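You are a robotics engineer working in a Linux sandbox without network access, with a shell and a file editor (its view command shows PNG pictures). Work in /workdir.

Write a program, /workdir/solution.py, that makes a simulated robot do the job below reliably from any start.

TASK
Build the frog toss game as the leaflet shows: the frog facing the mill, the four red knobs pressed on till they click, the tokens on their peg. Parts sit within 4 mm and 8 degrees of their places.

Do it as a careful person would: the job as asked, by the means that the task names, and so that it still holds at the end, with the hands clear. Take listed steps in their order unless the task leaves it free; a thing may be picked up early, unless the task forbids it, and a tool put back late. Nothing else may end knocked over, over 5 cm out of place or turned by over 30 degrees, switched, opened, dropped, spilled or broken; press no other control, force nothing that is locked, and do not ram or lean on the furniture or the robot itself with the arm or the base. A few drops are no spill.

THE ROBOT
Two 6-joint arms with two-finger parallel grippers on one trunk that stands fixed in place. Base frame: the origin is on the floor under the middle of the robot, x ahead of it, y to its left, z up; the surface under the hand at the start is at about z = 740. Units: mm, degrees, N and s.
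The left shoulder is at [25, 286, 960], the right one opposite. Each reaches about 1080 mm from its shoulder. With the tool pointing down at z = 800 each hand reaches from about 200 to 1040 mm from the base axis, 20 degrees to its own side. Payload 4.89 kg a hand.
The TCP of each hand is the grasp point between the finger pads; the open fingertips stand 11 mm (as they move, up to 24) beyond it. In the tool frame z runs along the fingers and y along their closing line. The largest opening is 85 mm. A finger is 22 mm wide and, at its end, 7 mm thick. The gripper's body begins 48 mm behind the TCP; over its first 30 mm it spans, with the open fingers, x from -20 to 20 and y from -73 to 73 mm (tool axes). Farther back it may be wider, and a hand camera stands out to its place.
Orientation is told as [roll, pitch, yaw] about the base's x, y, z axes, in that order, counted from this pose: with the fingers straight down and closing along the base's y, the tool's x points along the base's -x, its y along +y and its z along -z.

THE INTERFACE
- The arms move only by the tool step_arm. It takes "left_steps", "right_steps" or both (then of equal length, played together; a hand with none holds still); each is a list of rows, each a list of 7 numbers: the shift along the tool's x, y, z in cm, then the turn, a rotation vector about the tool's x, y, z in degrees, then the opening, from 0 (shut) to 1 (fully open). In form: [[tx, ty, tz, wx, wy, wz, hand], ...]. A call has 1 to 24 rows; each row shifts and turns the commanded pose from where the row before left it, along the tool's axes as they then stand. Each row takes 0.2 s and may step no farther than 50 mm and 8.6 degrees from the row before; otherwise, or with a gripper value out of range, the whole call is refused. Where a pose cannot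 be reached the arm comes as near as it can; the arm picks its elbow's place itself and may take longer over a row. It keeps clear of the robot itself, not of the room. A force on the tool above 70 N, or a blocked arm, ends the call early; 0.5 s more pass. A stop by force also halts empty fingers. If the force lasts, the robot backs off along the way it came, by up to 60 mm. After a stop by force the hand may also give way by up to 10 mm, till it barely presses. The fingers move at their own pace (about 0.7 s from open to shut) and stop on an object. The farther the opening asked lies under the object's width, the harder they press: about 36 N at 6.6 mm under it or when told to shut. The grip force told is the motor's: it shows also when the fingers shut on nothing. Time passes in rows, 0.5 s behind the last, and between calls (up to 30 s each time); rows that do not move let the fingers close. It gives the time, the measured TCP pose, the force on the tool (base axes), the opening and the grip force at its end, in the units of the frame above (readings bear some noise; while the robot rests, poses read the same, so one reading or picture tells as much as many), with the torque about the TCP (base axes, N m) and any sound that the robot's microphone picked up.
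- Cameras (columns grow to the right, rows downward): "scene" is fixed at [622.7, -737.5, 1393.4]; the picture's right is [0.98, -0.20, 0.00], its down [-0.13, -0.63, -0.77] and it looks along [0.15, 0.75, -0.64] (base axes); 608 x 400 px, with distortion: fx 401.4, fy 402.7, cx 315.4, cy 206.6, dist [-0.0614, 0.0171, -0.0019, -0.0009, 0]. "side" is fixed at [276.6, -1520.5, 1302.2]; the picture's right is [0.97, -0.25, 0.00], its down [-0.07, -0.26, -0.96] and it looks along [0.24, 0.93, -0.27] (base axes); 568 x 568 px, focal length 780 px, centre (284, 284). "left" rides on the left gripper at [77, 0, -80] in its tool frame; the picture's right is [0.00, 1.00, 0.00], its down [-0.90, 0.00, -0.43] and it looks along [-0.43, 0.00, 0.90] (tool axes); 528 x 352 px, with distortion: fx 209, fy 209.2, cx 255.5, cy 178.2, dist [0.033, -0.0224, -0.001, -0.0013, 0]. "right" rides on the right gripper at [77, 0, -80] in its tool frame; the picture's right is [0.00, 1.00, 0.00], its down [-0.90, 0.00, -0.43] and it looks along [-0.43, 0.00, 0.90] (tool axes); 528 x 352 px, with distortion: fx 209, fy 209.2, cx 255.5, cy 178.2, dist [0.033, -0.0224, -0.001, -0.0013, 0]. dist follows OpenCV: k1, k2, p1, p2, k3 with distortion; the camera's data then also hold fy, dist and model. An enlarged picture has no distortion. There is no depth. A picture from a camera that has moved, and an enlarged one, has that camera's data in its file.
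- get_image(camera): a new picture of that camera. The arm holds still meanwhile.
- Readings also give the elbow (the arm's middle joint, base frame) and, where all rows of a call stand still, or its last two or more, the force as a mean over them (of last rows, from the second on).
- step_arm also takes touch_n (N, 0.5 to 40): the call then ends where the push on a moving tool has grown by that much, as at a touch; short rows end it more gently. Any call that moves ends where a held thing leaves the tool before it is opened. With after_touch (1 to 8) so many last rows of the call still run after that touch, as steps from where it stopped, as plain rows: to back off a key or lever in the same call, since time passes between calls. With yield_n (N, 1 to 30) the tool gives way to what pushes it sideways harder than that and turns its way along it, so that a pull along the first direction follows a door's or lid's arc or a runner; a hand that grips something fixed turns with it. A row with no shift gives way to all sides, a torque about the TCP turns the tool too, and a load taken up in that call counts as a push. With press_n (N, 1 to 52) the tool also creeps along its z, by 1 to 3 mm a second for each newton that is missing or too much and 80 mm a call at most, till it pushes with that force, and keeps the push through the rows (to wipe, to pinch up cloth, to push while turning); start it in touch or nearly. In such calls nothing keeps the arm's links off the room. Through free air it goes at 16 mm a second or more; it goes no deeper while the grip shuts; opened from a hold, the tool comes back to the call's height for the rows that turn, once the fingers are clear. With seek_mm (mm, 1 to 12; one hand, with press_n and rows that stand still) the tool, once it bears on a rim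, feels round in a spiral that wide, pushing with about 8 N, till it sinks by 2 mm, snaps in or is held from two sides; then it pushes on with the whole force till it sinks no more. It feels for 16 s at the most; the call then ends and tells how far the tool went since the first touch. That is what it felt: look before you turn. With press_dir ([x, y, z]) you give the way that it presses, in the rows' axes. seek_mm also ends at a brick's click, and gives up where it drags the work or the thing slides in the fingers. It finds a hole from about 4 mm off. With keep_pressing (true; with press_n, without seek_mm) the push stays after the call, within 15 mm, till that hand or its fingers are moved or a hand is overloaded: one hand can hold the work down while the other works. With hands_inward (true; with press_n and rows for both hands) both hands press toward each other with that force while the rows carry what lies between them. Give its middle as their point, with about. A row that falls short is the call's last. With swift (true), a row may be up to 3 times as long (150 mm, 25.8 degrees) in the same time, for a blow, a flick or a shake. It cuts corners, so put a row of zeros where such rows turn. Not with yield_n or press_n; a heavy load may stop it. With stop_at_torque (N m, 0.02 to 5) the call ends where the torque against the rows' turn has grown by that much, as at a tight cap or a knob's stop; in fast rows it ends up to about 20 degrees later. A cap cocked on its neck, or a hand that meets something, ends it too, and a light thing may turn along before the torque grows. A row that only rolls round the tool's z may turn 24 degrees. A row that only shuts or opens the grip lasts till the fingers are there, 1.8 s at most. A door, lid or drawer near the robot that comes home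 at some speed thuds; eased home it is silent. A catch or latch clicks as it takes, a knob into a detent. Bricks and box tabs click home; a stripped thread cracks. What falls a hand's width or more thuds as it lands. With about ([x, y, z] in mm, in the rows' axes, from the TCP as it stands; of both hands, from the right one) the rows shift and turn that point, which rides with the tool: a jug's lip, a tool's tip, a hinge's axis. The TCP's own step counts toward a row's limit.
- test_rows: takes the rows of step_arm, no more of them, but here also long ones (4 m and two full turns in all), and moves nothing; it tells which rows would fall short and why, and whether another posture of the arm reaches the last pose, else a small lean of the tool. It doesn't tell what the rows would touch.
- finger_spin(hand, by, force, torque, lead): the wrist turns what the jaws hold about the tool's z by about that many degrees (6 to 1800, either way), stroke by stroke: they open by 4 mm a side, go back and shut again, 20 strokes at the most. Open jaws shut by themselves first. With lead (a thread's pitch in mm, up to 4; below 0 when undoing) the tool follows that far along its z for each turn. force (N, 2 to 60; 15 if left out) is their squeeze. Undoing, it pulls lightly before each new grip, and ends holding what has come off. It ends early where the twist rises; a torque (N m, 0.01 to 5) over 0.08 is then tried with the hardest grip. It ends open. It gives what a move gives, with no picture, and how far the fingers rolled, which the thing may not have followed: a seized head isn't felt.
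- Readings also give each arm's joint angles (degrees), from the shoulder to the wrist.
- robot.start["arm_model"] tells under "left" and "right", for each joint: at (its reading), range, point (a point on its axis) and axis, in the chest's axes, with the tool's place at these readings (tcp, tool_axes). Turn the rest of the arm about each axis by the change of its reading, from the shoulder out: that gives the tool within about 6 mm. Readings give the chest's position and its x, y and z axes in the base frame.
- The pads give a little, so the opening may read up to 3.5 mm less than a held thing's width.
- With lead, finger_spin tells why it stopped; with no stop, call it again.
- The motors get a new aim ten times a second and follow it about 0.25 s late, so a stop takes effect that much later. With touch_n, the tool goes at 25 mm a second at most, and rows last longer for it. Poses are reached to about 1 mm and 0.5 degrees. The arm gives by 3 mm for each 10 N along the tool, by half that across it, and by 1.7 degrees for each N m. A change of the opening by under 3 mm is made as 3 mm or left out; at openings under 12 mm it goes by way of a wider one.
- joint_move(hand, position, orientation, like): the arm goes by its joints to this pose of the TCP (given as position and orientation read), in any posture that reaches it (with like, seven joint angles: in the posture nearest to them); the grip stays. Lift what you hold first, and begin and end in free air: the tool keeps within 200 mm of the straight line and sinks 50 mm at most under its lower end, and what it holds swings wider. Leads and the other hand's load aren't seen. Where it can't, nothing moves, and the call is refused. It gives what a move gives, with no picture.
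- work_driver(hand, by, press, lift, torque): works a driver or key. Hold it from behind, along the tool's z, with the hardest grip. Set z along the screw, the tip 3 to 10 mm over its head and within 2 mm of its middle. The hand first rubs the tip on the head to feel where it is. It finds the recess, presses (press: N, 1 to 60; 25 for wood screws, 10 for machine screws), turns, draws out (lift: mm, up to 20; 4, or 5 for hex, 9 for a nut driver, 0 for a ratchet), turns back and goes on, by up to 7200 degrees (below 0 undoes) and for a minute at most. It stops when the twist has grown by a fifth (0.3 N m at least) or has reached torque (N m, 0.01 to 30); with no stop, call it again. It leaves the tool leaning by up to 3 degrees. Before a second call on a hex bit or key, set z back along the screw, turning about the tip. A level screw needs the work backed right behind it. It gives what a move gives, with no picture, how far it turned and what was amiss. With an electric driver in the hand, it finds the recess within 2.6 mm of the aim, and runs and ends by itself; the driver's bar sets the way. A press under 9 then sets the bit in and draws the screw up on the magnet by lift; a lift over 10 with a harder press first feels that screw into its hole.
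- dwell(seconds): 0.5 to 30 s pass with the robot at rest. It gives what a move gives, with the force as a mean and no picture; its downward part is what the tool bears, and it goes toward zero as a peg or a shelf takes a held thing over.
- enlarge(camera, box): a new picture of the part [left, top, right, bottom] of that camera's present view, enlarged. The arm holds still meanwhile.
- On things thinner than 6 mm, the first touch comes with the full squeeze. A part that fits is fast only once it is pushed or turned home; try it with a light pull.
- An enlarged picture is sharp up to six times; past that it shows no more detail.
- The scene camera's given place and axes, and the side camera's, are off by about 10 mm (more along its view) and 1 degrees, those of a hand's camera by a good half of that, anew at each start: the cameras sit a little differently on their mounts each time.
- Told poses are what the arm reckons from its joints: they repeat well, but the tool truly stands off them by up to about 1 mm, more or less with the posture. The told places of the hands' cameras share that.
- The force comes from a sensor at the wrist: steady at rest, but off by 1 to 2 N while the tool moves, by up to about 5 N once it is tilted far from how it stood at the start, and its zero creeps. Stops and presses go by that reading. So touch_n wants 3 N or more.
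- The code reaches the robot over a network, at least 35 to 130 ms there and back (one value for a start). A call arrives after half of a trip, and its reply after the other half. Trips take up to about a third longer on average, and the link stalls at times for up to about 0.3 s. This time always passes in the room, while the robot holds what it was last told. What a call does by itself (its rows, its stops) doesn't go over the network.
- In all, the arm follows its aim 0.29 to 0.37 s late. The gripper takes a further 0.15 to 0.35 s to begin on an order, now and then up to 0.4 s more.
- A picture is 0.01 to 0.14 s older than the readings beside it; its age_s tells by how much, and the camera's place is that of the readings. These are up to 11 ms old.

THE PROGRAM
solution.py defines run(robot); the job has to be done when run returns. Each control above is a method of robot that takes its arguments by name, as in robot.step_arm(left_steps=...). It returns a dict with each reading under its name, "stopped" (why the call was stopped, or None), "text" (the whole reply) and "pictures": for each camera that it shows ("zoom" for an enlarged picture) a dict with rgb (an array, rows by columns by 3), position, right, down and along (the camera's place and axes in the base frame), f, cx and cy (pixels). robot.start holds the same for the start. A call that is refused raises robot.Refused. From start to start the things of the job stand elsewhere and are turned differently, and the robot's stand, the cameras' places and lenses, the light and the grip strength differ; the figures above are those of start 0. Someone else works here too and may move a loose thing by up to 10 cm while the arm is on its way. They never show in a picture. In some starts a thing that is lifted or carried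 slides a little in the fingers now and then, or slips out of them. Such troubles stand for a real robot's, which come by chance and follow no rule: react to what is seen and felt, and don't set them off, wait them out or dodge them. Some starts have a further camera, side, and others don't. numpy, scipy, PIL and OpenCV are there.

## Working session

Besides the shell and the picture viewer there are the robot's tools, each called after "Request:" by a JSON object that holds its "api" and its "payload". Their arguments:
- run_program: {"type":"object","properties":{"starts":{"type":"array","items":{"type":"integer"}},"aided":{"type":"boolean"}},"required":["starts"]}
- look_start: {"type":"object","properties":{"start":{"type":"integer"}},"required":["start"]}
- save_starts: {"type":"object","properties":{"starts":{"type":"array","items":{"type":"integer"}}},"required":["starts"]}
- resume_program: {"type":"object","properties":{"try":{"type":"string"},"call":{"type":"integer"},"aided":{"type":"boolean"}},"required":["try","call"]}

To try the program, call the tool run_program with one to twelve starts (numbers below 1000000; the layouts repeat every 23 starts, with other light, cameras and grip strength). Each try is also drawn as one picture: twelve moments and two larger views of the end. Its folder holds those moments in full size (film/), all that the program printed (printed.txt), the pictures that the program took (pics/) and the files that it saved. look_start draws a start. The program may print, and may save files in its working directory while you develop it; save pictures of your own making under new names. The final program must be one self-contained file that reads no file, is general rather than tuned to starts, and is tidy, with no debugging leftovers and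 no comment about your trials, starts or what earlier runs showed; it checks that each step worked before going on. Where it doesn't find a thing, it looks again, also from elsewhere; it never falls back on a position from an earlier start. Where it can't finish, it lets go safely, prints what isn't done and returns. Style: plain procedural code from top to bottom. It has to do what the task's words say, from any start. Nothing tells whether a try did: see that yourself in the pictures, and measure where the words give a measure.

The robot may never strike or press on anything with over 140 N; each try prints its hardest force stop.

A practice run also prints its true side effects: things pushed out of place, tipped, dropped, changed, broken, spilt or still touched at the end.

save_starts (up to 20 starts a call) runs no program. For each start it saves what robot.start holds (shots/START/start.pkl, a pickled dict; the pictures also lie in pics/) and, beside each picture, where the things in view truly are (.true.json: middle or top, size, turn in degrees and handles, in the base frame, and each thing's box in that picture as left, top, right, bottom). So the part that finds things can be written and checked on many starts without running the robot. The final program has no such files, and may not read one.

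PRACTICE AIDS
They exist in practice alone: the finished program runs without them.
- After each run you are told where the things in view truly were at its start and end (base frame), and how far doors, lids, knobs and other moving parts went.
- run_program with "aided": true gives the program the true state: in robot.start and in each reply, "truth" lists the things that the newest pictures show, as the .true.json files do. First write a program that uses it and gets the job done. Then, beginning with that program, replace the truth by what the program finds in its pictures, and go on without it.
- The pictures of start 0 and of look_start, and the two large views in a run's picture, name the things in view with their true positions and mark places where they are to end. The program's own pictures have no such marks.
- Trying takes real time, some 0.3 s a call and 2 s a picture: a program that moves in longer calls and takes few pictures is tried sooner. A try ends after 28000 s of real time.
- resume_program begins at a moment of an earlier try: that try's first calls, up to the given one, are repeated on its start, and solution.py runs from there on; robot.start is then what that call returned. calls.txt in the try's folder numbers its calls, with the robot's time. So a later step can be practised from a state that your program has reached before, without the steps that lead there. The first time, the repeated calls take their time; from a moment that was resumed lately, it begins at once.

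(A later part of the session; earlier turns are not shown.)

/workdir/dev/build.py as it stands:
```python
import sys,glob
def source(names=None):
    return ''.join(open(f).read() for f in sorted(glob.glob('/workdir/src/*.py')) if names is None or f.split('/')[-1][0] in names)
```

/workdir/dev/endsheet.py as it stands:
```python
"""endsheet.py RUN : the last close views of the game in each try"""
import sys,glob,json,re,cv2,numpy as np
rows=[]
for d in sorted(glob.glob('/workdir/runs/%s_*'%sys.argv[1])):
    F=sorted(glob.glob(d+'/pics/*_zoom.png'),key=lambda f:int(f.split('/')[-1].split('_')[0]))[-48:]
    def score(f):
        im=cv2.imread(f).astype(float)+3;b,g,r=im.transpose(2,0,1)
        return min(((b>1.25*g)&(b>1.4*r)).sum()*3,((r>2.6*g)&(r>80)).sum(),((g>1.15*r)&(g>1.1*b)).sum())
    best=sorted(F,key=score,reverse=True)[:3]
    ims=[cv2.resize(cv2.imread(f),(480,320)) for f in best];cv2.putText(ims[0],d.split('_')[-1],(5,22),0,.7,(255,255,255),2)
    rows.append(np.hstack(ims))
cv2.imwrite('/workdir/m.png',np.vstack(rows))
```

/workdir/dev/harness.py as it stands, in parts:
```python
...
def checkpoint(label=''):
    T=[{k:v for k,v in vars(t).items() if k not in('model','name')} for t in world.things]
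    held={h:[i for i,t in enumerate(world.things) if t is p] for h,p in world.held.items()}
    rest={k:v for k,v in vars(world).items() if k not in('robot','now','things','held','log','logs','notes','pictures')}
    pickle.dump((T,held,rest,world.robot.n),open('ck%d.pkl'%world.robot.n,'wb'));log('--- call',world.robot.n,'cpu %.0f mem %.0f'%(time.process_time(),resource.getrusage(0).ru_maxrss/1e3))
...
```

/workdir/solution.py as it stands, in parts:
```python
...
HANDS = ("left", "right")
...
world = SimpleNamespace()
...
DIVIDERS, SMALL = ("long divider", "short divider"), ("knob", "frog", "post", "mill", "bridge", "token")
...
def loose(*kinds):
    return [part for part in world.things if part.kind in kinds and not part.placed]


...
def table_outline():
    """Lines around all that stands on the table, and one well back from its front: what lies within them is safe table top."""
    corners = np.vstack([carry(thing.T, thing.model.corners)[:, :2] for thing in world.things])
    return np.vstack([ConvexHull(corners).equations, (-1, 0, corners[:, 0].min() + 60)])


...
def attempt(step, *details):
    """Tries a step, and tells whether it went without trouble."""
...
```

Request:
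{"api": "run_program", "payload": {"starts": [92,93,94,95,96,97]}}

```text
start 92: the program ran to its end; ended at 1178 s after 1030 calls; force stops 0; side effects: none; picture: runs/038_start92/film.png
truly, at the start (base frame, mm): green game cabinet middle [714.0, 96.0, 776.0], turned -81.0 degrees; long divider middle [966.0, 329.0, 767.0], turned -124.0 degrees; short divider middle [930.0, 353.0, 767.0], turned -124.0 degrees; cream game deck middle [632.0, 419.0, 763.0], turned -80.0 degrees; green back board middle [835.0, -205.0, 790.0], turned -90.0 degrees; brass frog middle [543.0, -34.0, 767.0], turned -26.0 degrees; black mill post middle [897.0, -113.0, 762.0], turned 129.0 degrees; blue bridge middle [878.0, 35.0, 768.0], turned 178.0 degrees; black mill post middle [880.0, -219.0, 762.0], turned 96.0 degrees; blue bridge middle [901.0, -26.0, 768.0], turned 84.0 degrees; red paddle mill middle [740.0, -162.0, 770.0], turned -86.0 degrees; brass token middle [573.0, -130.0, 769.0], turned -90.0 degrees; brass token middle [573.0, -205.0, 769.0], turned -90.0 degrees; brass token middle [573.0, -280.0, 769.0], turned -90.0 degrees; red corner knob middle [607.0, -330.0, 765.0], turned -3.0 degrees; red corner knob middle [505.0, -245.0, 753.0], turned -160.0 degrees
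truly, at the end (base frame, mm): green game cabinet middle [715.0, 96.0, 776.0], turned -81.0 degrees; long divider middle [715.0, 97.0, 767.0], turned -81.0 degrees; short divider middle [715.0, 97.0, 767.0], turned -171.0 degrees; cream game deck middle [715.0, 97.0, 813.0], turned -81.0 degrees; green back board middle [802.0, 110.0, 836.0], turned -81.0 degrees; brass frog middle [753.0, 103.0, 835.0], turned -81.0 degrees; black mill post middle [686.0, 130.0, 813.0], turned 98.0 degrees; blue bridge middle [721.0, 17.0, 819.0], turned 99.0 degrees; black mill post middle [697.0, 57.0, 813.0], turned 97.0 degrees; blue bridge middle [698.0, 175.0, 819.0], turned 99.0 degrees; red paddle mill middle [692.0, 94.0, 828.0], turned 99.0 degrees; brass token middle [641.0, 86.0, 809.0], turned 98.0 degrees; brass token middle [641.0, 85.0, 823.0], turned 62.0 degrees; brass token middle [640.0, 86.0, 816.0], turned -157.0 degrees; red corner knob middle [820.0, 1.0, 815.0], turned -150.0 degrees; red corner knob middle [610.0, 192.0, 815.0], turned 72.0 degrees
Setback: the left arm finds no clear way.
Setback: the left arm finds no clear way.
Setback: the left arm finds no clear way.
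Setback: the left arm finds no clear way.
Setback: the left arm finds no clear way.
Setback: the left arm finds no clear way.
Setback: the left arm finds no clear way.
Setback: the left arm finds no clear way.
The game is built.

start 93: the program ran to its end; ended at 1217 s after 1039 calls; force stops 0; side effects: none; picture: runs/038_start93/film.png
truly, at the start (base frame, mm): green game cabinet middle [721.0, 148.0, 776.0], turned -87.0 degrees; long divider middle [970.0, 317.0, 767.0], turned -80.0 degrees; short divider middle [927.0, 309.0, 767.0], turned -80.0 degrees; cream game deck middle [741.0, 481.0, 763.0], turned -71.0 degrees; green back board middle [929.0, -191.0, 790.0], turned -91.0 degrees; brass frog middle [891.0, 46.0, 767.0], turned -175.0 degrees; black mill post middle [940.0, 161.0, 762.0], turned -153.0 degrees; blue bridge middle [1003.0, 37.0, 768.0], turned 165.0 degrees; black mill post middle [828.0, -366.0, 762.0], turned -7.0 degrees; blue bridge middle [771.0, -390.0, 768.0], turned -94.0 degrees; red paddle mill middle [874.0, -246.0, 770.0], turned 70.0 degrees; brass token middle [668.0, -111.0, 769.0], turned -91.0 degrees; brass token middle [667.0, -186.0, 769.0], turned -91.0 degrees; brass token middle [665.0, -261.0, 769.0], turned -91.0 degrees; red corner knob middle [607.0, -337.0, 749.0], turned -162.0 degrees; red corner knob middle [785.0, -118.0, 765.0], turned -90.0 degrees
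truly, at the end (base frame, mm): green game cabinet middle [721.0, 149.0, 776.0], turned -87.0 degrees; long divider middle [721.0, 150.0, 767.0], turned -87.0 degrees; short divider middle [721.0, 150.0, 767.0], turned -177.0 degrees; cream game deck middle [721.0, 149.0, 813.0], turned -87.0 degrees; green back board middle [809.0, 154.0, 836.0], turned -87.0 degrees; brass frog middle [759.0, 151.0, 835.0], turned -87.0 degrees; black mill post middle [695.0, 185.0, 813.0], turned 92.0 degrees; blue bridge middle [711.0, 229.0, 819.0], turned -87.0 degrees; black mill post middle [698.0, 111.0, 813.0], turned -87.0 degrees; blue bridge middle [718.0, 69.0, 819.0], turned 93.0 degrees; red paddle mill middle [697.0, 148.0, 828.0], turned 93.0 degrees; brass token middle [645.0, 145.0, 816.0], turned -42.0 degrees; brass token middle [645.0, 145.0, 809.0], turned -28.0 degrees; brass token middle [646.0, 145.0, 823.0], turned -26.0 degrees; red corner knob middle [636.0, 35.0, 815.0], turned 57.0 degrees; red corner knob middle [805.0, 263.0, 815.0], turned -123.0 degrees
The game is built.

start 94: the program ran to its end; ended at 1534 s after 1211 calls; force stops 0; side effects: none; picture: runs/038_start94/film.png
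truly, at the start (base frame, mm): green game cabinet middle [796.0, 177.0, 776.0], turned 7.0 degrees; long divider middle [953.0, 435.0, 767.0], turned -84.0 degrees; short divider middle [909.0, 430.0, 767.0], turned -84.0 degrees; cream game deck middle [751.0, 481.0, 763.0], turned 97.0 degrees; green back board middle [935.0, -155.0, 790.0], turned -90.0 degrees; brass frog middle [847.0, 11.0, 767.0], turned -41.0 degrees; black mill post middle [1067.0, -105.0, 762.0], turned 42.0 degrees; blue bridge middle [968.0, -7.0, 747.0], turned -43.0 degrees; black mill post middle [866.0, -324.0, 762.0], turned -43.0 degrees; blue bridge middle [735.0, 22.0, 768.0], turned -7.0 degrees; red paddle mill middle [812.0, -310.0, 762.0], turned 108.0 degrees; brass token middle [673.0, -80.0, 769.0], turned -90.0 degrees; brass token middle [673.0, -155.0, 769.0], turned -90.0 degrees; brass token middle [673.0, -230.0, 769.0], turned -90.0 degrees; red corner knob middle [901.0, -217.0, 765.0], turned -57.0 degrees; red corner knob middle [736.0, -355.0, 749.0], turned -51.0 degrees
truly, at the end (base frame, mm): green game cabinet middle [794.0, 178.0, 776.0], turned 6.0 degrees; long divider middle [793.0, 178.0, 767.0], turned -174.0 degrees; short divider middle [794.0, 178.0, 767.0], turned 96.0 degrees; cream game deck middle [794.0, 179.0, 813.0], turned -174.0 degrees; green back board middle [804.0, 91.0, 836.0], turned -174.0 degrees; brass frog middle [798.0, 141.0, 835.0], turned -174.0 degrees; black mill post middle [828.0, 206.0, 813.0], turned 6.0 degrees; blue bridge middle [873.0, 193.0, 819.0], turned 6.0 degrees; black mill post middle [755.0, 199.0, 813.0], turned -173.0 degrees; blue bridge middle [714.0, 176.0, 819.0], turned -174.0 degrees; red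 paddle mill middle [791.0, 203.0, 828.0], turned -174.0 degrees; brass token middle [786.0, 253.0, 816.0], turned 171.0 degrees; brass token middle [786.0, 253.0, 809.0], turned 171.0 degrees; brass token middle [786.0, 252.0, 823.0], turned -37.0 degrees; red corner knob middle [694.0, 77.0, 815.0], turned -179.0 degrees; red corner knob middle [675.0, 256.0, 815.0], turned 163.0 degrees
Setback: the knob is not where it was.
Setback: the bridge has slipped out of the fingers.
Setback: the token has slipped out of the fingers.
The game is built.

start 95: the program ran to its end; ended at 3330 s after 3213 calls; force stops 0; side effects: none; picture: runs/038_start95/film.png
truly, at the start (base frame, mm): green game cabinet middle [685.0, 114.0, 776.0], turned 86.0 degrees; long divider middle [948.0, 342.0, 767.0], turned -72.0 degrees; short divider middle [907.0, 328.0, 767.0], turned -72.0 degrees; cream game deck middle [674.0, 411.0, 763.0], turned 90.0 degrees; green back board middle [835.0, -255.0, 790.0], turned -90.0 degrees; brass frog middle [855.0, -2.0, 767.0], turned 107.0 degrees; black mill post middle [529.0, 4.0, 762.0], turned -36.0 degrees; blue bridge middle [514.0, -95.0, 768.0], turned 97.0 degrees; black mill post middle [767.0, -50.0, 762.0], turned 129.0 degrees; blue bridge middle [819.0, -82.0, 768.0], turned 65.0 degrees; red paddle mill middle [812.0, -414.0, 757.0], turned 94.0 degrees; brass token middle [573.0, -180.0, 769.0], turned -90.0 degrees; brass token middle [573.0, -255.0, 769.0], turned -90.0 degrees; brass token middle [573.0, -330.0, 769.0], turned -90.0 degrees; red corner knob middle [766.0, -257.0, 764.0], turned -152.0 degrees; red corner knob middle [750.0, -430.0, 753.0], turned -40.0 degrees
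truly, at the end (base frame, mm): green game cabinet middle [691.0, 116.0, 776.0], turned 85.0 degrees; long divider middle [691.0, 116.0, 767.0], turned -95.0 degrees; short divider middle [691.0, 116.0, 767.0], turned 175.0 degrees; cream game deck middle [691.0, 116.0, 813.0], turned -95.0 degrees; green back board middle [778.0, 108.0, 836.0], turned -95.0 degrees; brass frog middle [729.0, 112.0, 835.0], turned -95.0 degrees; black mill post middle [670.0, 154.0, 813.0], turned -95.0 degrees; blue bridge middle [692.0, 196.0, 819.0], turned 85.0 degrees; black mill post middle [664.0, 81.0, 813.0], turned 83.0 degrees; blue bridge middle [677.0, 36.0, 819.0], turned 85.0 degrees; red paddle mill middle [667.0, 118.0, 828.0], turned 85.0 degrees; brass token middle [616.0, 122.0, 809.0], turned -95.0 degrees; brass token middle [616.0, 122.0, 816.0], turned -141.0 degrees; brass token middle [617.0, 122.0, 823.0], turned -172.0 degrees; red corner knob middle [591.0, 14.0, 815.0], turned -166.0 degrees; red corner knob middle [770.0, -2.0, 815.0], turned 147.0 degrees
Setback: the deck does not go in.
Setback: the deck does not go in.
Setback: the deck does not go in.
Setback: the deck does not go in.
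Setback: the deck does not go in.
Setback: the deck does not go in.
Setback: the deck does not go in.
Setback: the deck does not go in.
Setback: the deck does not go in.
Setback: the deck does not go in.
Setback: the knob is not where it was.
Setback: the knob has slipped out of the fingers.
The game is built.

start 96: the program ran to its end; ended at 1110 s after 1029 calls; force stops 0; side effects: none; picture: runs/038_start96/film.png
truly, at the start (base frame, mm): green game cabinet middle [669.0, 139.0, 776.0], turned -161.0 degrees; long divider middle [866.0, 388.0, 767.0], turned -93.0 degrees; short divider middle [822.0, 390.0, 767.0], turned -93.0 degrees; cream game deck middle [643.0, 410.0, 763.0], turned 5.0 degrees; green back board middle [835.0, -155.0, 790.0], turned -90.0 degrees; brass frog middle [795.0, -370.0, 767.0], turned 96.0 degrees; black mill post middle [902.0, 177.0, 762.0], turned -40.0 degrees; blue bridge middle [520.0, -155.0, 768.0], turned -92.0 degrees; black mill post middle [908.0, -37.0, 762.0], turned -159.0 degrees; blue bridge middle [947.0, -217.0, 768.0], turned -167.0 degrees; red paddle mill middle [663.0, -335.0, 754.0], turned 24.0 degrees; brass token middle [573.0, -80.0, 769.0], turned -90.0 degrees; brass token middle [573.0, -155.0, 769.0], turned -90.0 degrees; brass token middle [573.0, -230.0, 769.0], turned -90.0 degrees; red corner knob middle [755.0, -270.0, 765.0], turned -46.0 degrees; red corner knob middle [578.0, -302.0, 753.0], turned 70.0 degrees
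truly, at the end (base frame, mm): green game cabinet middle [669.0, 140.0, 776.0], turned -161.0 degrees; long divider middle [669.0, 140.0, 767.0], turned -161.0 degrees; short divider middle [669.0, 139.0, 767.0], turned -71.0 degrees; cream game deck middle [669.0, 140.0, 813.0], turned -161.0 degrees; green back board middle [698.0, 57.0, 836.0], turned -161.0 degrees; brass frog middle [681.0, 105.0, 835.0], turned -161.0 degrees; black mill post middle [697.0, 175.0, 813.0], turned -161.0 degrees; blue bridge middle [743.0, 172.0, 819.0], turned -161.0 degrees; black mill post middle [627.0, 151.0, 813.0], turned -160.0 degrees; blue bridge middle [592.0, 121.0, 819.0], turned -161.0 degrees; red paddle mill middle [661.0, 164.0, 828.0], turned 19.0 degrees; brass token middle [645.0, 211.0, 816.0], turned 48.0 degrees; brass token middle [645.0, 211.0, 809.0], turned -42.0 degrees; brass token middle [645.0, 211.0, 823.0], turned 47.0 degrees; red corner knob middle [744.0, 260.0, 815.0], turned -169.0 degrees; red corner knob middle [594.0, 19.0, 815.0], turned 48.0 degrees
Setback: the right arm cannot get there.
Setback: the left arm finds no clear way.
The game is built.

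start 97: the program ran to its end; ended at 1749 s after 1684 calls; force stops 0; side effects: none; picture: runs/038_start97/film.png
truly, at the start (base frame, mm): green game cabinet middle [758.0, 125.0, 776.0], turned 13.0 degrees; long divider middle [922.0, 385.0, 767.0], turned -97.0 degrees; short divider middle [879.0, 390.0, 767.0], turned -97.0 degrees; cream game deck middle [694.0, 422.0, 763.0], turned -106.0 degrees; green back board middle [890.0, -191.0, 790.0], turned -88.0 degrees; brass frog middle [818.0, -193.0, 771.0], turned -88.0 degrees; black mill post middle [562.0, 108.0, 762.0], turned -170.0 degrees; blue bridge middle [731.0, -418.0, 768.0], turned 14.0 degrees; black mill post middle [573.0, -255.0, 762.0], turned 167.0 degrees; blue bridge middle [976.0, -210.0, 768.0], turned 172.0 degrees; red paddle mill middle [809.0, -357.0, 755.0], turned -47.0 degrees; brass token middle [626.0, -124.0, 769.0], turned -88.0 degrees; brass token middle [629.0, -199.0, 769.0], turned -88.0 degrees; brass token middle [631.0, -274.0, 769.0], turned -88.0 degrees; red corner knob middle [846.0, -85.0, 765.0], turned -81.0 degrees; red corner knob middle [791.0, -17.0, 749.0], turned 11.0 degrees
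truly, at the end (base frame, mm): green game cabinet middle [760.0, 126.0, 776.0], turned 13.0 degrees; long divider middle [760.0, 126.0, 767.0], turned -167.0 degrees; short divider middle [760.0, 126.0, 767.0], turned 103.0 degrees; cream game deck middle [760.0, 126.0, 813.0], turned -167.0 degrees; green back board middle [780.0, 41.0, 836.0], turned -167.0 degrees; brass frog middle [769.0, 90.0, 835.0], turned -168.0 degrees; black mill post middle [791.0, 158.0, 813.0], turned -166.0 degrees; blue bridge middle [681.0, 114.0, 819.0], turned 13.0 degrees; black mill post middle [719.0, 142.0, 813.0], turned -166.0 degrees; blue bridge middle [837.0, 150.0, 819.0], turned -167.0 degrees; red paddle mill middle [755.0, 150.0, 828.0], turned 13.0 degrees; brass token middle [743.0, 199.0, 809.0], turned -17.0 degrees; brass token middle [744.0, 200.0, 816.0], turned 74.0 degrees; brass token middle [744.0, 200.0, 823.0], turned -77.0 degrees; red corner knob middle [632.0, 189.0, 815.0], turned 163.0 degrees; red corner knob middle [847.0, 238.0, 815.0], turned -46.0 degrees
Setback: the right arm cannot get there.
Setback: the short divider does not go in.
Setback: the frog sits askew in the fingers.
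The game is built.
```

```bash
cd /workdir; OMP_NUM_THREADS=1 python dev/endsheet.py 038; ls runs/038_start95 | head; ls runs/038_start95/pics | wc -l; sed -n 1,5p runs/038_start95/calls.txt | cut -c1-300; cat dev/log.sh; cat dev/off.py
```

```text
calls.txt
film
film.png
pics
printed.txt
solution.py
4190
1 2.3 s step_arm
2 4.4 s step_arm
3 4.5 s enlarge
4 4.5 s enlarge
5 4.6 s enlarge
#!/bin/bash
# log.sh [run prefix] : compact log
d=$(ls -d /workdir/runs/$1* | tail -1); echo $d; sed -z 's/\n *(v\([0-9]*\): [0-9]*)/ v\1/g' $(ls $d/log.txt $d/printed.txt 2>/dev/null | head -1) | sed 's/  */ /g; s/\([ [|-]\)0\./\1./g' | cut -c1-${2:-170}
"""offline helper: restore a checkpoint without a robot"""
import sys,glob;sys.path.insert(0,'/workdir/dev')
from common import *
import build;exec(build.source());exec(open('/workdir/dev/harness.py').read())
world.table=np.zeros((1,3))
def setpose(h,T,gap=None):
    world.now[h+'_position']=T[:3,3].copy();world.now[h+'_orientation']=Rotation.from_matrix(T[:3,:3]*(-1,1,-1)).as_euler('xyz',degrees=True)
    if gap is not None: world.now[h+'_finger_gap']=gap
    world.aim[h]=T
def ck(f):
    R=SimpleNamespace(start={'time_s':0.,'left_finger_gap':85.,'right_finger_gap':85.},Refused=Exception)
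    restore(R,f)
    for h in HANDS: setpose(h,world.aim[h],world.opening[h])
def look(run,n):
    P,W,idx,label=pickle.load(open(glob.glob('/workdir/runs/%sv%03d.pkl'%(run if run[-1]=='/' else run+'*/',n))[0],'rb'))
    world.things=[]
    for d in W:
        t=new_thing(d['kind'],d['T']);vars(t).update(d);world.things.append(t)
    pics=[]
    for d in P:
        p=SimpleNamespace(**d);p.rgb=np.ascontiguousarray(cv2.imdecode(p.rgb,1)[...,::-1]);p.rgb=p.rgb if hasattr(p,'blurred') else cv2.GaussianBlur(p.rgb,(0,0),.7);p.masks={};pics.append(p)
    return pics,[world.things[i] for i in idx],label
def plan_picture(pics,height=TABLE+8,sc=3):
    acc=np.median([np.where((m:=np.max([plan_view(p,np.ones(p.rgb.shape[:2],np.uint8),height) for p in g],0))[...,None]>0,np.max([plan_view(p,p.rgb,height) for p in g],0),np.nan) for g in stations_of(pics)][:1],0)
    return acc
def crops(pics,at,n=6,size=200,things=()):
    out=[]
    for p in best_pictures(pics,np.array(at,float),n):
        im=overlay(globals(),p,list(things),1.);u=project(p,np.array(at,float)).astype(int)+size
        out.append(np.pad(im,((size,size),(size,size),(0,0)))[u[1]-size//2:u[1]+size//2,u[0]-size//2:u[0]+size//2])
    return out
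```

View /workdir/runs/038_start95/film.png

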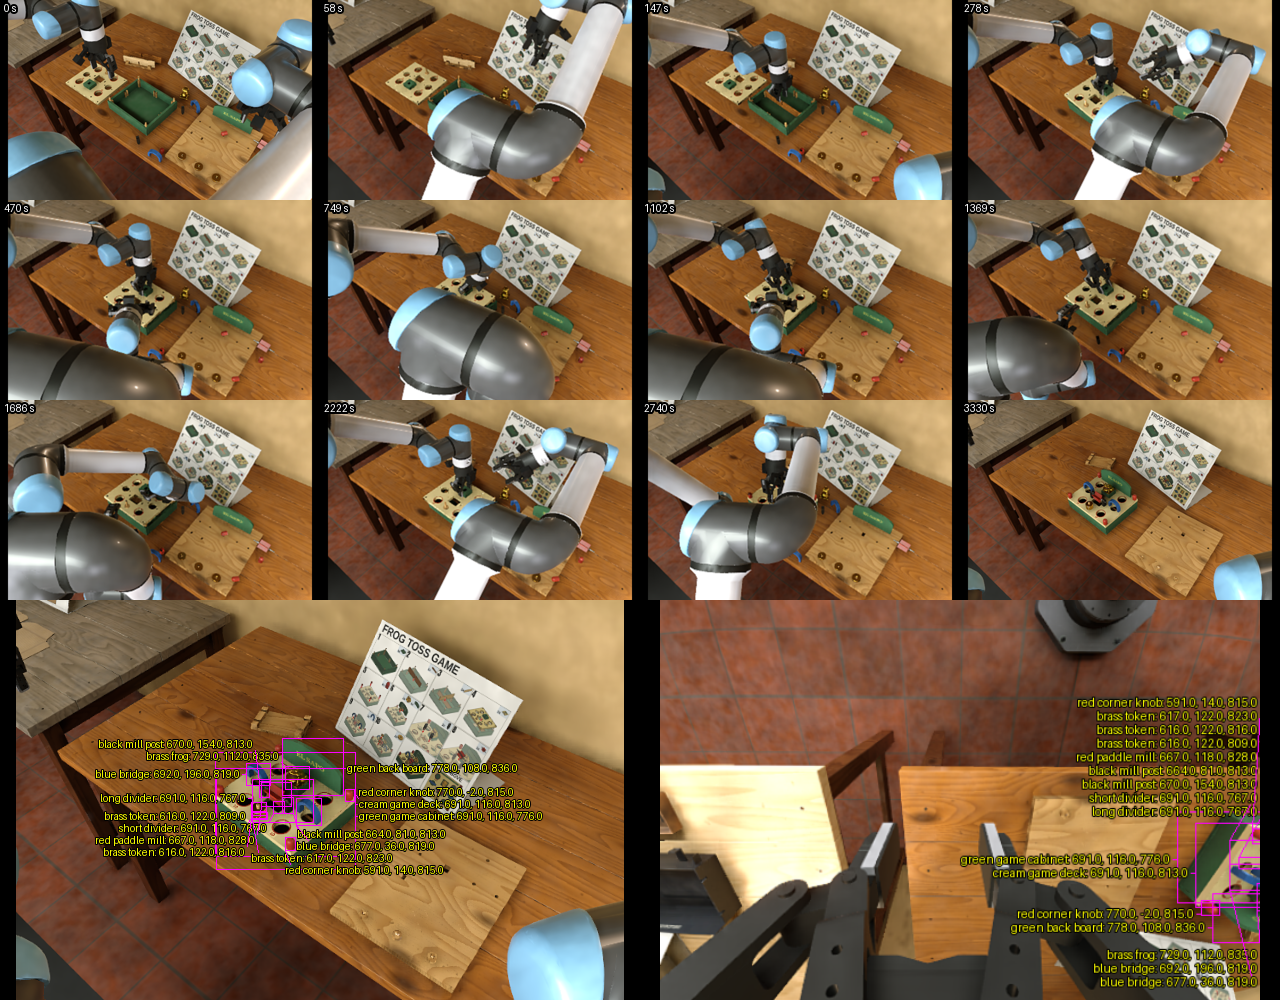

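```bash
cd /workdir; cat dev/sol_main.py; cat dev/harness.py; grep -n "note(\|show(\|checkpoint(\|# dev" src/*.py | cut -c1-220
```

```text
import sys; sys.path.insert(0,'/workdir/dev')
import build as B_; exec(compile(B_.source(),'program','exec')); exec(open('/workdir/dev/harness.py').read())
RESUME=None
# dev helpers, executed in the program's namespace
import pickle,os,time,resource,sys
np.set_printoptions(suppress=True,precision=2,linewidth=200)
def delta(A,B,thing=None,frame=None):
    c=thing.model.middle if thing else np.zeros(3);R=np.eye(3) if frame is None else frame[:3,:3]
    return '[%5.2f %5.2f %5.2f |%5.2f %5.2f %5.2f]'%(*((point(B,c)-point(A,c))@R),*(turn_of(B[:3,:3]@A[:3,:3].T)@R))
SHOWN=[0]
def show(pictures,things,label):
    SHOWN[0]+=1
    P=[{'blurred':True}|{k:(cv2.imencode('.jpg',v[...,::-1],[cv2.IMWRITE_JPEG_QUALITY,96,cv2.IMWRITE_JPEG_SAMPLING_FACTOR,cv2.IMWRITE_JPEG_SAMPLING_FACTOR_444])[1] if k=='rgb' else v) for k,v in vars(p).items() if k not in('soft','masks')} for p in pictures]
    W=list(world.things)+[t for t in things if not any(t is u for u in world.things)]
    pickle.dump((P,[{k:v for k,v in vars(t).items() if k not in('model','name')} for t in W],[[i for i,u in enumerate(W) if u is t][0] for t in things],label),open('v%03d.pkl'%SHOWN[0],'wb'))
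    log('         (v%d: %d)'%(SHOWN[0],len(P)))
class Counted:
    def __init__(s,robot,n=0): s.r=robot;s.n=n;s.start=robot.start;s.Refused=robot.Refused
    def __getattr__(s,k):
        def f(**a):
            s.n+=1;r=getattr(s.r,k)(**a)
            for l in r['text'].split('\n'):
                if 'sound' in l.lower() or 'heard' in l.lower(): log('   SOUND',s.n,l)
            return r
        return f
def checkpoint(label=''):
    T=[{k:v for k,v in vars(t).items() if k not in('model','name')} for t in world.things]
    held={h:[i for i,t in enumerate(world.things) if t is p] for h,p in world.held.items()}
    rest={k:v for k,v in vars(world).items() if k not in('robot','now','things','held','log','logs','notes','pictures')}
    pickle.dump((T,held,rest,world.robot.n),open('ck%d.pkl'%world.robot.n,'wb'));log('--- call',world.robot.n,'cpu %.0f mem %.0f'%(time.process_time(),resource.getrusage(0).ru_maxrss/1e3))
def restore(robot,f):
    T,held,rest,n=pickle.load(open('/workdir/runs/'+f,'rb'));vars(world).update(rest);world.things=[]
    for d in T:
        t=new_thing(d['kind'],d['T']);vars(t).update(d);world.things.append(t)
    world.held={h:world.things[i[0]] if i else None for h,i in held.items()};world.robot=Counted(robot,n);world.now=robot.start;pass
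    for k,v in dict(mistakes=[],snaps=0).items(): vars(world).setdefault(k,v)
    for t in world.things:
        if hasattr(t,'clicked'): t.finished=t.placed and (t.kind!='knob' or t.clicked)
    if not hasattr(world,'aim'): world.aim={h:tool(h) for h in HANDS}
def remarks():
    return ' / '.join(l for l in world.now['text'].split('\n') if not l.startswith(('left_','right_','chest','time_s','left joints','right joints')))

def note(*words):
    log("%5.0f"%world.now["time_s"],*words)
    if words[0]=='TROUBLE' and not isinstance(words[1],Trouble):
        import traceback;log(traceback.format_exc())
    if words[0]=='TROUBLE': TROUBLES.append('%.0f %s'%(world.now["time_s"],str(words[1])[:70]))
TROUBLES=[];LOG=[None];RESUME=None
def log(*words):
    print(*words,file=LOG[0] or sys.stdout,flush=True)
def finish():
    print('calls',world.robot.n,'cpu %.0f mem %.0f'%(time.process_time(),resource.getrusage(0).ru_maxrss/1e3),len(TROUBLES),'troubles:','; '.join(TROUBLES[:8]))
def meddle(hand,path): return path
def begin(robot):
    world.robot=Counted(robot);LOG[0]=open('log.txt','w')
    if RESUME: restore(robot,RESUME)
plain_run=run
def run(robot):
    if RESUME:
        import json;v=json.load(open('/workdir/runs/'+RESUME.split('/')[0]+'/pics/000_left.json'))
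        robot.start.setdefault('pictures',{})['left']=dict(v,rgb=np.zeros((352,528,3)))
    plain_run(robot)
src/f_find.py:238:                thing.spill = spill(thing, views)  # dev
src/f_find.py:466:    note("   borne", thing.kind, "%.2f" % found) if found < 0.5 else None  # dev
src/f_find.py:472:    known = list(world.things)  # dev
src/f_find.py:480:            note("game now at", base.T[:3, 3], "from", before[:3, 3])
src/f_find.py:485:        note("gone:", [(part.kind, middle_of(part).round().tolist()) for part in gone])
src/f_find.py:488:    note("stock", *["%s%s t%.0f m%.2f" % (t.kind, middle_of(t).round(), angle(t.T[:3, 2], Z), t.merit) for t in world.things if t not in known], "missing", [k for k in COUNTS if missing(k)])
src/f_find.py:489:    show(pictures, [t for t in world.things if t not in known], "stock")
src/h_act.py:23:            note("lost at", tool(holder)[:3, 3], stopped, finger_gap(holder), "since taken %.0f s" % (world.now["time_s"] - world.taken))
src/h_act.py:27:        note("short", remarks())
src/h_act.py:55:    path = meddle(hand, path)  # dev
src/h_act.py:134:    note("no place to watch from")
src/h_act.py:183:    note("shut gap %.1f of %.1f" % (finger_gap(hand), width), delta(grasp, tool(hand)), world.now[hand + "_wrist_force"])
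src/h_act.py:202:        note("hover", part.kind, hand, "found %.2f" % found, delta(before, part.T, part), "open", world.opening[hand])
src/h_act.py:203:        show(pictures, [part], "hover")
src/h_act.py:226:    world.taken = world.now["time_s"]  # dev
src/h_act.py:242:    note("put down", delta(T, part.T))
src/h_act.py:269:    note("look", found.round(2), *[delta(T0, t.T, t, T if t is part else None) for t, T0 in zip(things, before)])
src/h_act.py:270:    show(pictures, things, "over")
src/h_act.py:373:        note("entry", attempt, touched, delta(above(depth), part.T), world.now[hand + "_wrist_force"])
src/h_act.py:379:            note("seek", delta(above(depth), part.T), remarks()[:150])
src/h_act.py:384:            note("foot", np.round(foot_offset(part, above(0)), 1), world.now[hand + "_wrist_force"])
src/h_act.py:399:    note("SET", part.kind, "%.2f" % found, delta(base.T @ seat, part.T, part, base.T), np.round(foot_offset(part, base.T @ seat), 1))
src/h_act.py:400:    show(pictures, [part, base], "set")
src/h_act.py:432:    note("touch", part.kind, hand, delta(goal, tool(hand)), world.now[hand + "_wrist_force"])
src/h_act.py:450:    note("pressed", force, world.snaps - snaps)
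src/h_act.py:465:    note("squared", delta(pose(middle_of(mill) + Z * fingertip(0)), tool(hand))[:19])
src/h_act.py:484:    note("dragged", part.kind, top, tool(hand)[:3, 3], remarks()[:200])
src/i_task.py:11:        note("TROUBLE", trouble)
src/i_task.py:42:            note("adopted", kind)
src/i_task.py:58:    note("PLAN", part.kind, plan.hand, plan.way, "" if plan.way == "seat" else "to %s t%.0f" % (plan.target[:3, 3].round(), angle(plan.target[:3, 2], Z)), "cost %.1f width %.0f tilts %.0f %.0f" % (plan.c
src/i_task.py:82:    checkpoint(kind)
src/i_task.py:105:    if RESUME: return  # dev
src/i_task.py:149:    begin(robot)  # dev
src/i_task.py:156:    finish()  # dev
```

View /workdir/m.png

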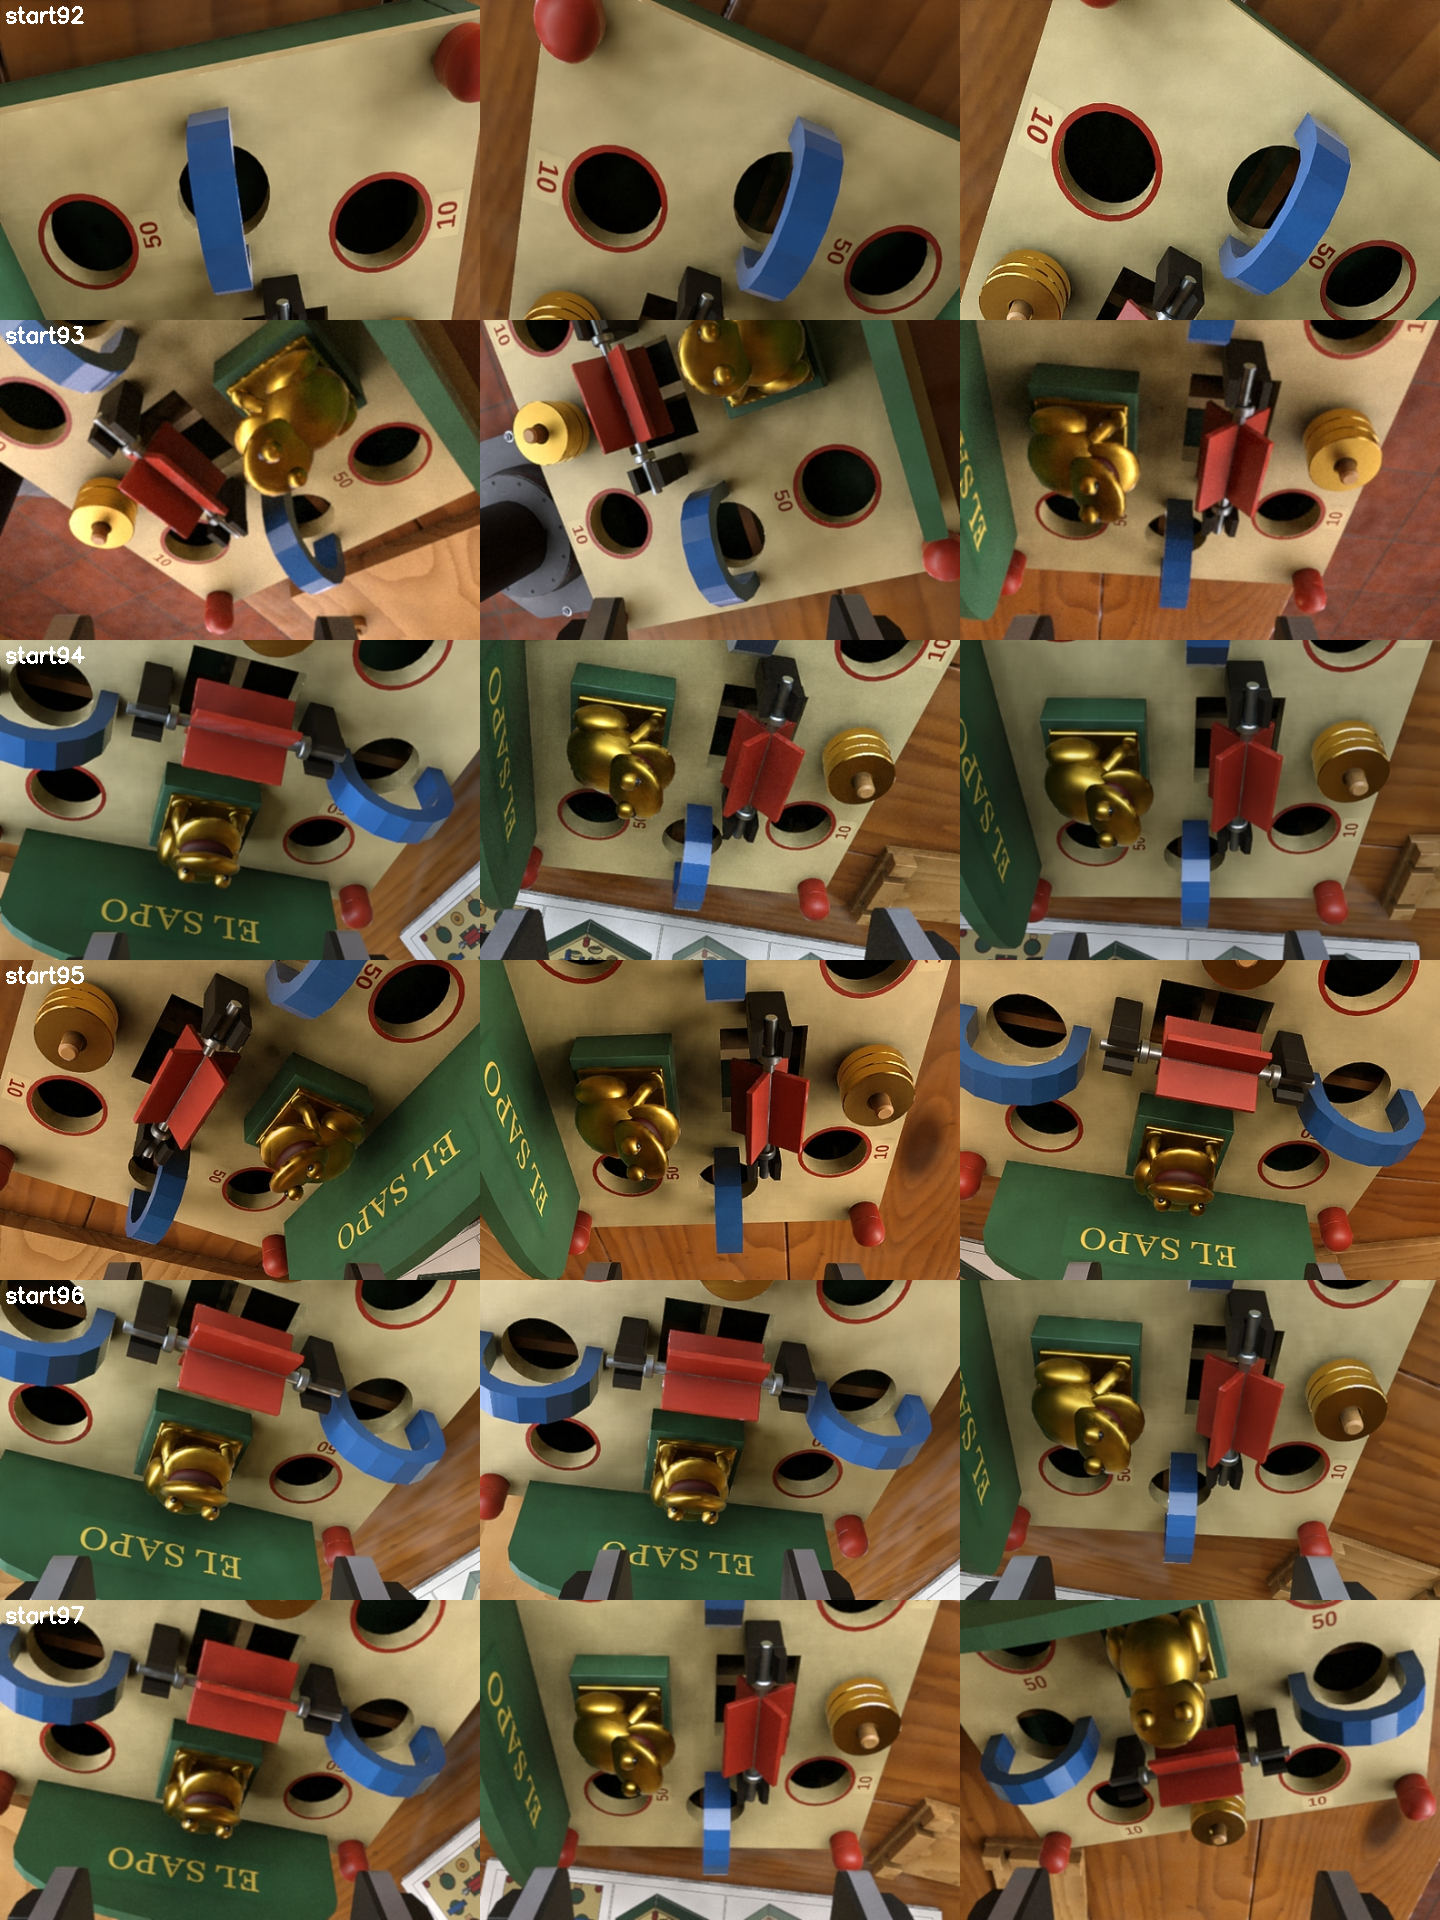

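```bash
cd /workdir; cp dev/sol_main.py solution.py; cat >> solution.py <<'E'
def build():
    attempt(get_bearings); world.table=table_outline(); attempt(make_room)
    for kind in (*DIVIDERS,'deck'):
        for _ in range(6):
            attempt(look_around, kind)
            if not loose(kind): break
            if not attempt(advance, kind):
                if kind=='deck':
                    checkpoint(); world.held=dict.fromkeys(HANDS); return
                back_off()
def back_off(): pass
E
sed -n 335,392p src/h_act.py
```

```text
    go(hand, goal)
    for count in range(8):
        if norm((part.T - T)[:2, 3]) < 0.2 + 0.03 * count:
            break
        move(hand, [shifted(goal, (2, 2, 2)), goal])


def set_in(hand, seat):
    """Lowers the held part into its place, with the other hand's camera looking on."""
    part = world.held[hand]
    base, depth = base_of(part.kind), DEPTHS[part.kind]
    if part.kind == "token":
        depth -= 7 * len(placed("token"))

    def above(height):
        return shifted(base.T @ seat, Z * height)

    def tool_above(height):
        return above(height) @ inv(part.grip)

    travel(hand, tool_above(depth + 14))
    views = []
    for attempt in range(6):
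        if attempt % 2 == 0:
            watch(OTHER[hand], [part, base], [preview(hand, tool(hand)), *views])
            views.append(preview(OTHER[hand], tool(OTHER[hand])))
            measure(hand, base)
        for _ in range(3):
            heights = np.array([tool_above(depth + 5), tool_above(PLAY[part.kind] - 1)])
            if posture(hand, heights).spare.min() < -1 or arm_room(hand, heights, part.width, obstacles(part)).min() < -1:
                raise Trouble(f"the {part.kind} sits askew in the fingers")
            go(hand, tool_above(depth + 5))
            before = inv(base.T) @ part.T
            measure(hand, base)
            if foot_offset(part, base.T @ before)[0] < 0.6:
                break
        line_up(hand, above(depth + 2))
        touched = lower(hand, tool_above(depth - 5), 1)
        note("entry", attempt, touched, delta(above(depth), part.T), world.now[hand + "_wrist_force"])
        if not touched and part.model.radius > 70:
            measure(hand, base)
            touched = foot_offset(part, above(depth - 5))[1] > 2.5
        if touched and attempt and part.kind not in DIVIDERS:
            move(hand, [tool(hand)], press_n=10, seek_mm=2, press_dir=(-tool(hand)[2, :3]).tolist())
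            note("seek", delta(above(depth), part.T), remarks()[:150])
            touched = part.T[2, 3] > above(depth - 3)[2, 3]
        if not touched:
            lower(hand, shifted(world.aim[hand], Z * (above(-1)[2, 3] - part.T[2, 3])), 1.5, 6)
            measure(hand, base)
            note("foot", np.round(foot_offset(part, above(0)), 1), world.now[hand + "_wrist_force"])
            if foot_offset(part, above(0))[1] < PLAY[part.kind]:
                return let_go(hand)
        rise(hand, max(depth + 6 + above(0)[2, 3] - part.T[2, 3], 6))
    world.failed.append(tool_above(0))
    raise Trouble(f"the {part.kind} does not go in")


def see_seated(part, seat):
```

Request:
{"api": "run_program", "payload": {"starts": [95,97], "aided": true}}

```text
start 95: the program ran to its end; ended at 304 s after 369 calls; force stops 0; side effects: none; picture: runs/039_start95/film.png
truly, at the start (base frame, mm): green game cabinet middle [685.0, 114.0, 776.0], turned 86.0 degrees; long divider middle [948.0, 342.0, 767.0], turned -72.0 degrees; short divider middle [907.0, 328.0, 767.0], turned -72.0 degrees; cream game deck middle [674.0, 411.0, 763.0], turned 90.0 degrees; green back board middle [835.0, -255.0, 790.0], turned -90.0 degrees; brass frog middle [855.0, -2.0, 767.0], turned 107.0 degrees; black mill post middle [529.0, 4.0, 762.0], turned -36.0 degrees; blue bridge middle [514.0, -95.0, 768.0], turned 97.0 degrees; black mill post middle [767.0, -50.0, 762.0], turned 129.0 degrees; blue bridge middle [819.0, -82.0, 768.0], turned 65.0 degrees; red paddle mill middle [812.0, -414.0, 757.0], turned 94.0 degrees; brass token middle [573.0, -180.0, 769.0], turned -90.0 degrees; brass token middle [573.0, -255.0, 769.0], turned -90.0 degrees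; brass token middle [573.0, -330.0, 769.0], turned -90.0 degrees; red corner knob middle [766.0, -257.0, 764.0], turned -152.0 degrees; red corner knob middle [750.0, -430.0, 753.0], turned -40.0 degrees
truly, at the end (base frame, mm): green game cabinet middle [685.0, 113.0, 776.0], turned 86.0 degrees; long divider middle [685.0, 113.0, 767.0], turned -94.0 degrees; short divider middle [686.0, 113.0, 767.0], turned -4.0 degrees; cream game deck middle [685.0, 114.0, 813.0], turned -94.0 degrees; green back board middle [835.0, -255.0, 790.0], turned -90.0 degrees; brass frog middle [855.0, -2.0, 767.0], turned 107.0 degrees; black mill post middle [529.0, 4.0, 762.0], turned -36.0 degrees; blue bridge middle [514.0, -95.0, 768.0], turned 97.0 degrees; black mill post middle [767.0, -50.0, 762.0], turned 129.0 degrees; blue bridge middle [819.0, -82.0, 768.0], turned 65.0 degrees; red paddle mill middle [812.0, -414.0, 757.0], turned 94.0 degrees; brass token middle [573.0, -180.0, 769.0], turned -90.0 degrees; brass token middle [573.0, -255.0, 769.0], turned -90.0 degrees; brass token middle [573.0, -330.0, 769.0], turned -90.0 degrees; red corner knob middle [766.0, -257.0, 764.0], turned -152.0 degrees; red corner knob middle [750.0, -430.0, 753.0], turned -40.0 degrees
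Setback: the short divider has slipped out of the fingers.
Not done: knob, frog, back board, post, mill, bridge, token
calls 369 cpu 62 mem 470 1 troubles: 162 the short divider has slipped out of the fingers

start 97: the program ran to its end; ended at 529 s after 760 calls; force stops 0; side effects: none; picture: runs/039_start97/film.png
truly, at the start (base frame, mm): green game cabinet middle [758.0, 125.0, 776.0], turned 13.0 degrees; long divider middle [922.0, 385.0, 767.0], turned -97.0 degrees; short divider middle [879.0, 390.0, 767.0], turned -97.0 degrees; cream game deck middle [694.0, 422.0, 763.0], turned -106.0 degrees; green back board middle [890.0, -191.0, 790.0], turned -88.0 degrees; brass frog middle [818.0, -193.0, 771.0], turned -88.0 degrees; black mill post middle [562.0, 108.0, 762.0], turned -170.0 degrees; blue bridge middle [731.0, -418.0, 768.0], turned 14.0 degrees; black mill post middle [573.0, -255.0, 762.0], turned 167.0 degrees; blue bridge middle [976.0, -210.0, 768.0], turned 172.0 degrees; red paddle mill middle [809.0, -357.0, 755.0], turned -47.0 degrees; brass token middle [626.0, -124.0, 769.0], turned -88.0 degrees; brass token middle [629.0, -199.0, 769.0], turned -88.0 degrees; brass token middle [631.0, -274.0, 769.0], turned -88.0 degrees; red corner knob middle [846.0, -85.0, 765.0], turned -81.0 degrees; red corner knob middle [791.0, -17.0, 749.0], turned 11.0 degrees
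truly, at the end (base frame, mm): green game cabinet middle [759.0, 125.0, 776.0], turned 13.0 degrees; long divider middle [759.0, 125.0, 767.0], turned -167.0 degrees; short divider middle [759.0, 125.0, 767.0], turned 103.0 degrees; cream game deck middle [759.0, 125.0, 813.0], turned -167.0 degrees; green back board middle [890.0, -191.0, 790.0], turned -88.0 degrees; brass frog middle [818.0, -193.0, 771.0], turned -88.0 degrees; black mill post middle [562.0, 108.0, 762.0], turned -170.0 degrees; blue bridge middle [731.0, -418.0, 768.0], turned 14.0 degrees; black mill post middle [573.0, -255.0, 762.0], turned 167.0 degrees; blue bridge middle [976.0, -210.0, 768.0], turned 172.0 degrees; red paddle mill middle [809.0, -357.0, 755.0], turned -47.0 degrees; brass token middle [626.0, -124.0, 769.0], turned -88.0 degrees; brass token middle [629.0, -199.0, 769.0], turned -88.0 degrees; brass token middle [631.0, -274.0, 769.0], turned -88.0 degrees; red corner knob middle [846.0, -85.0, 765.0], turned -81.0 degrees; red corner knob middle [791.0, -17.0, 749.0], turned 11.0 degrees
Setback: the short divider does not go in.
Not done: knob, frog, back board, post, mill, bridge, token
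calls 760 cpu 98 mem 470 1 troubles: 324 the short divider does not go in
```

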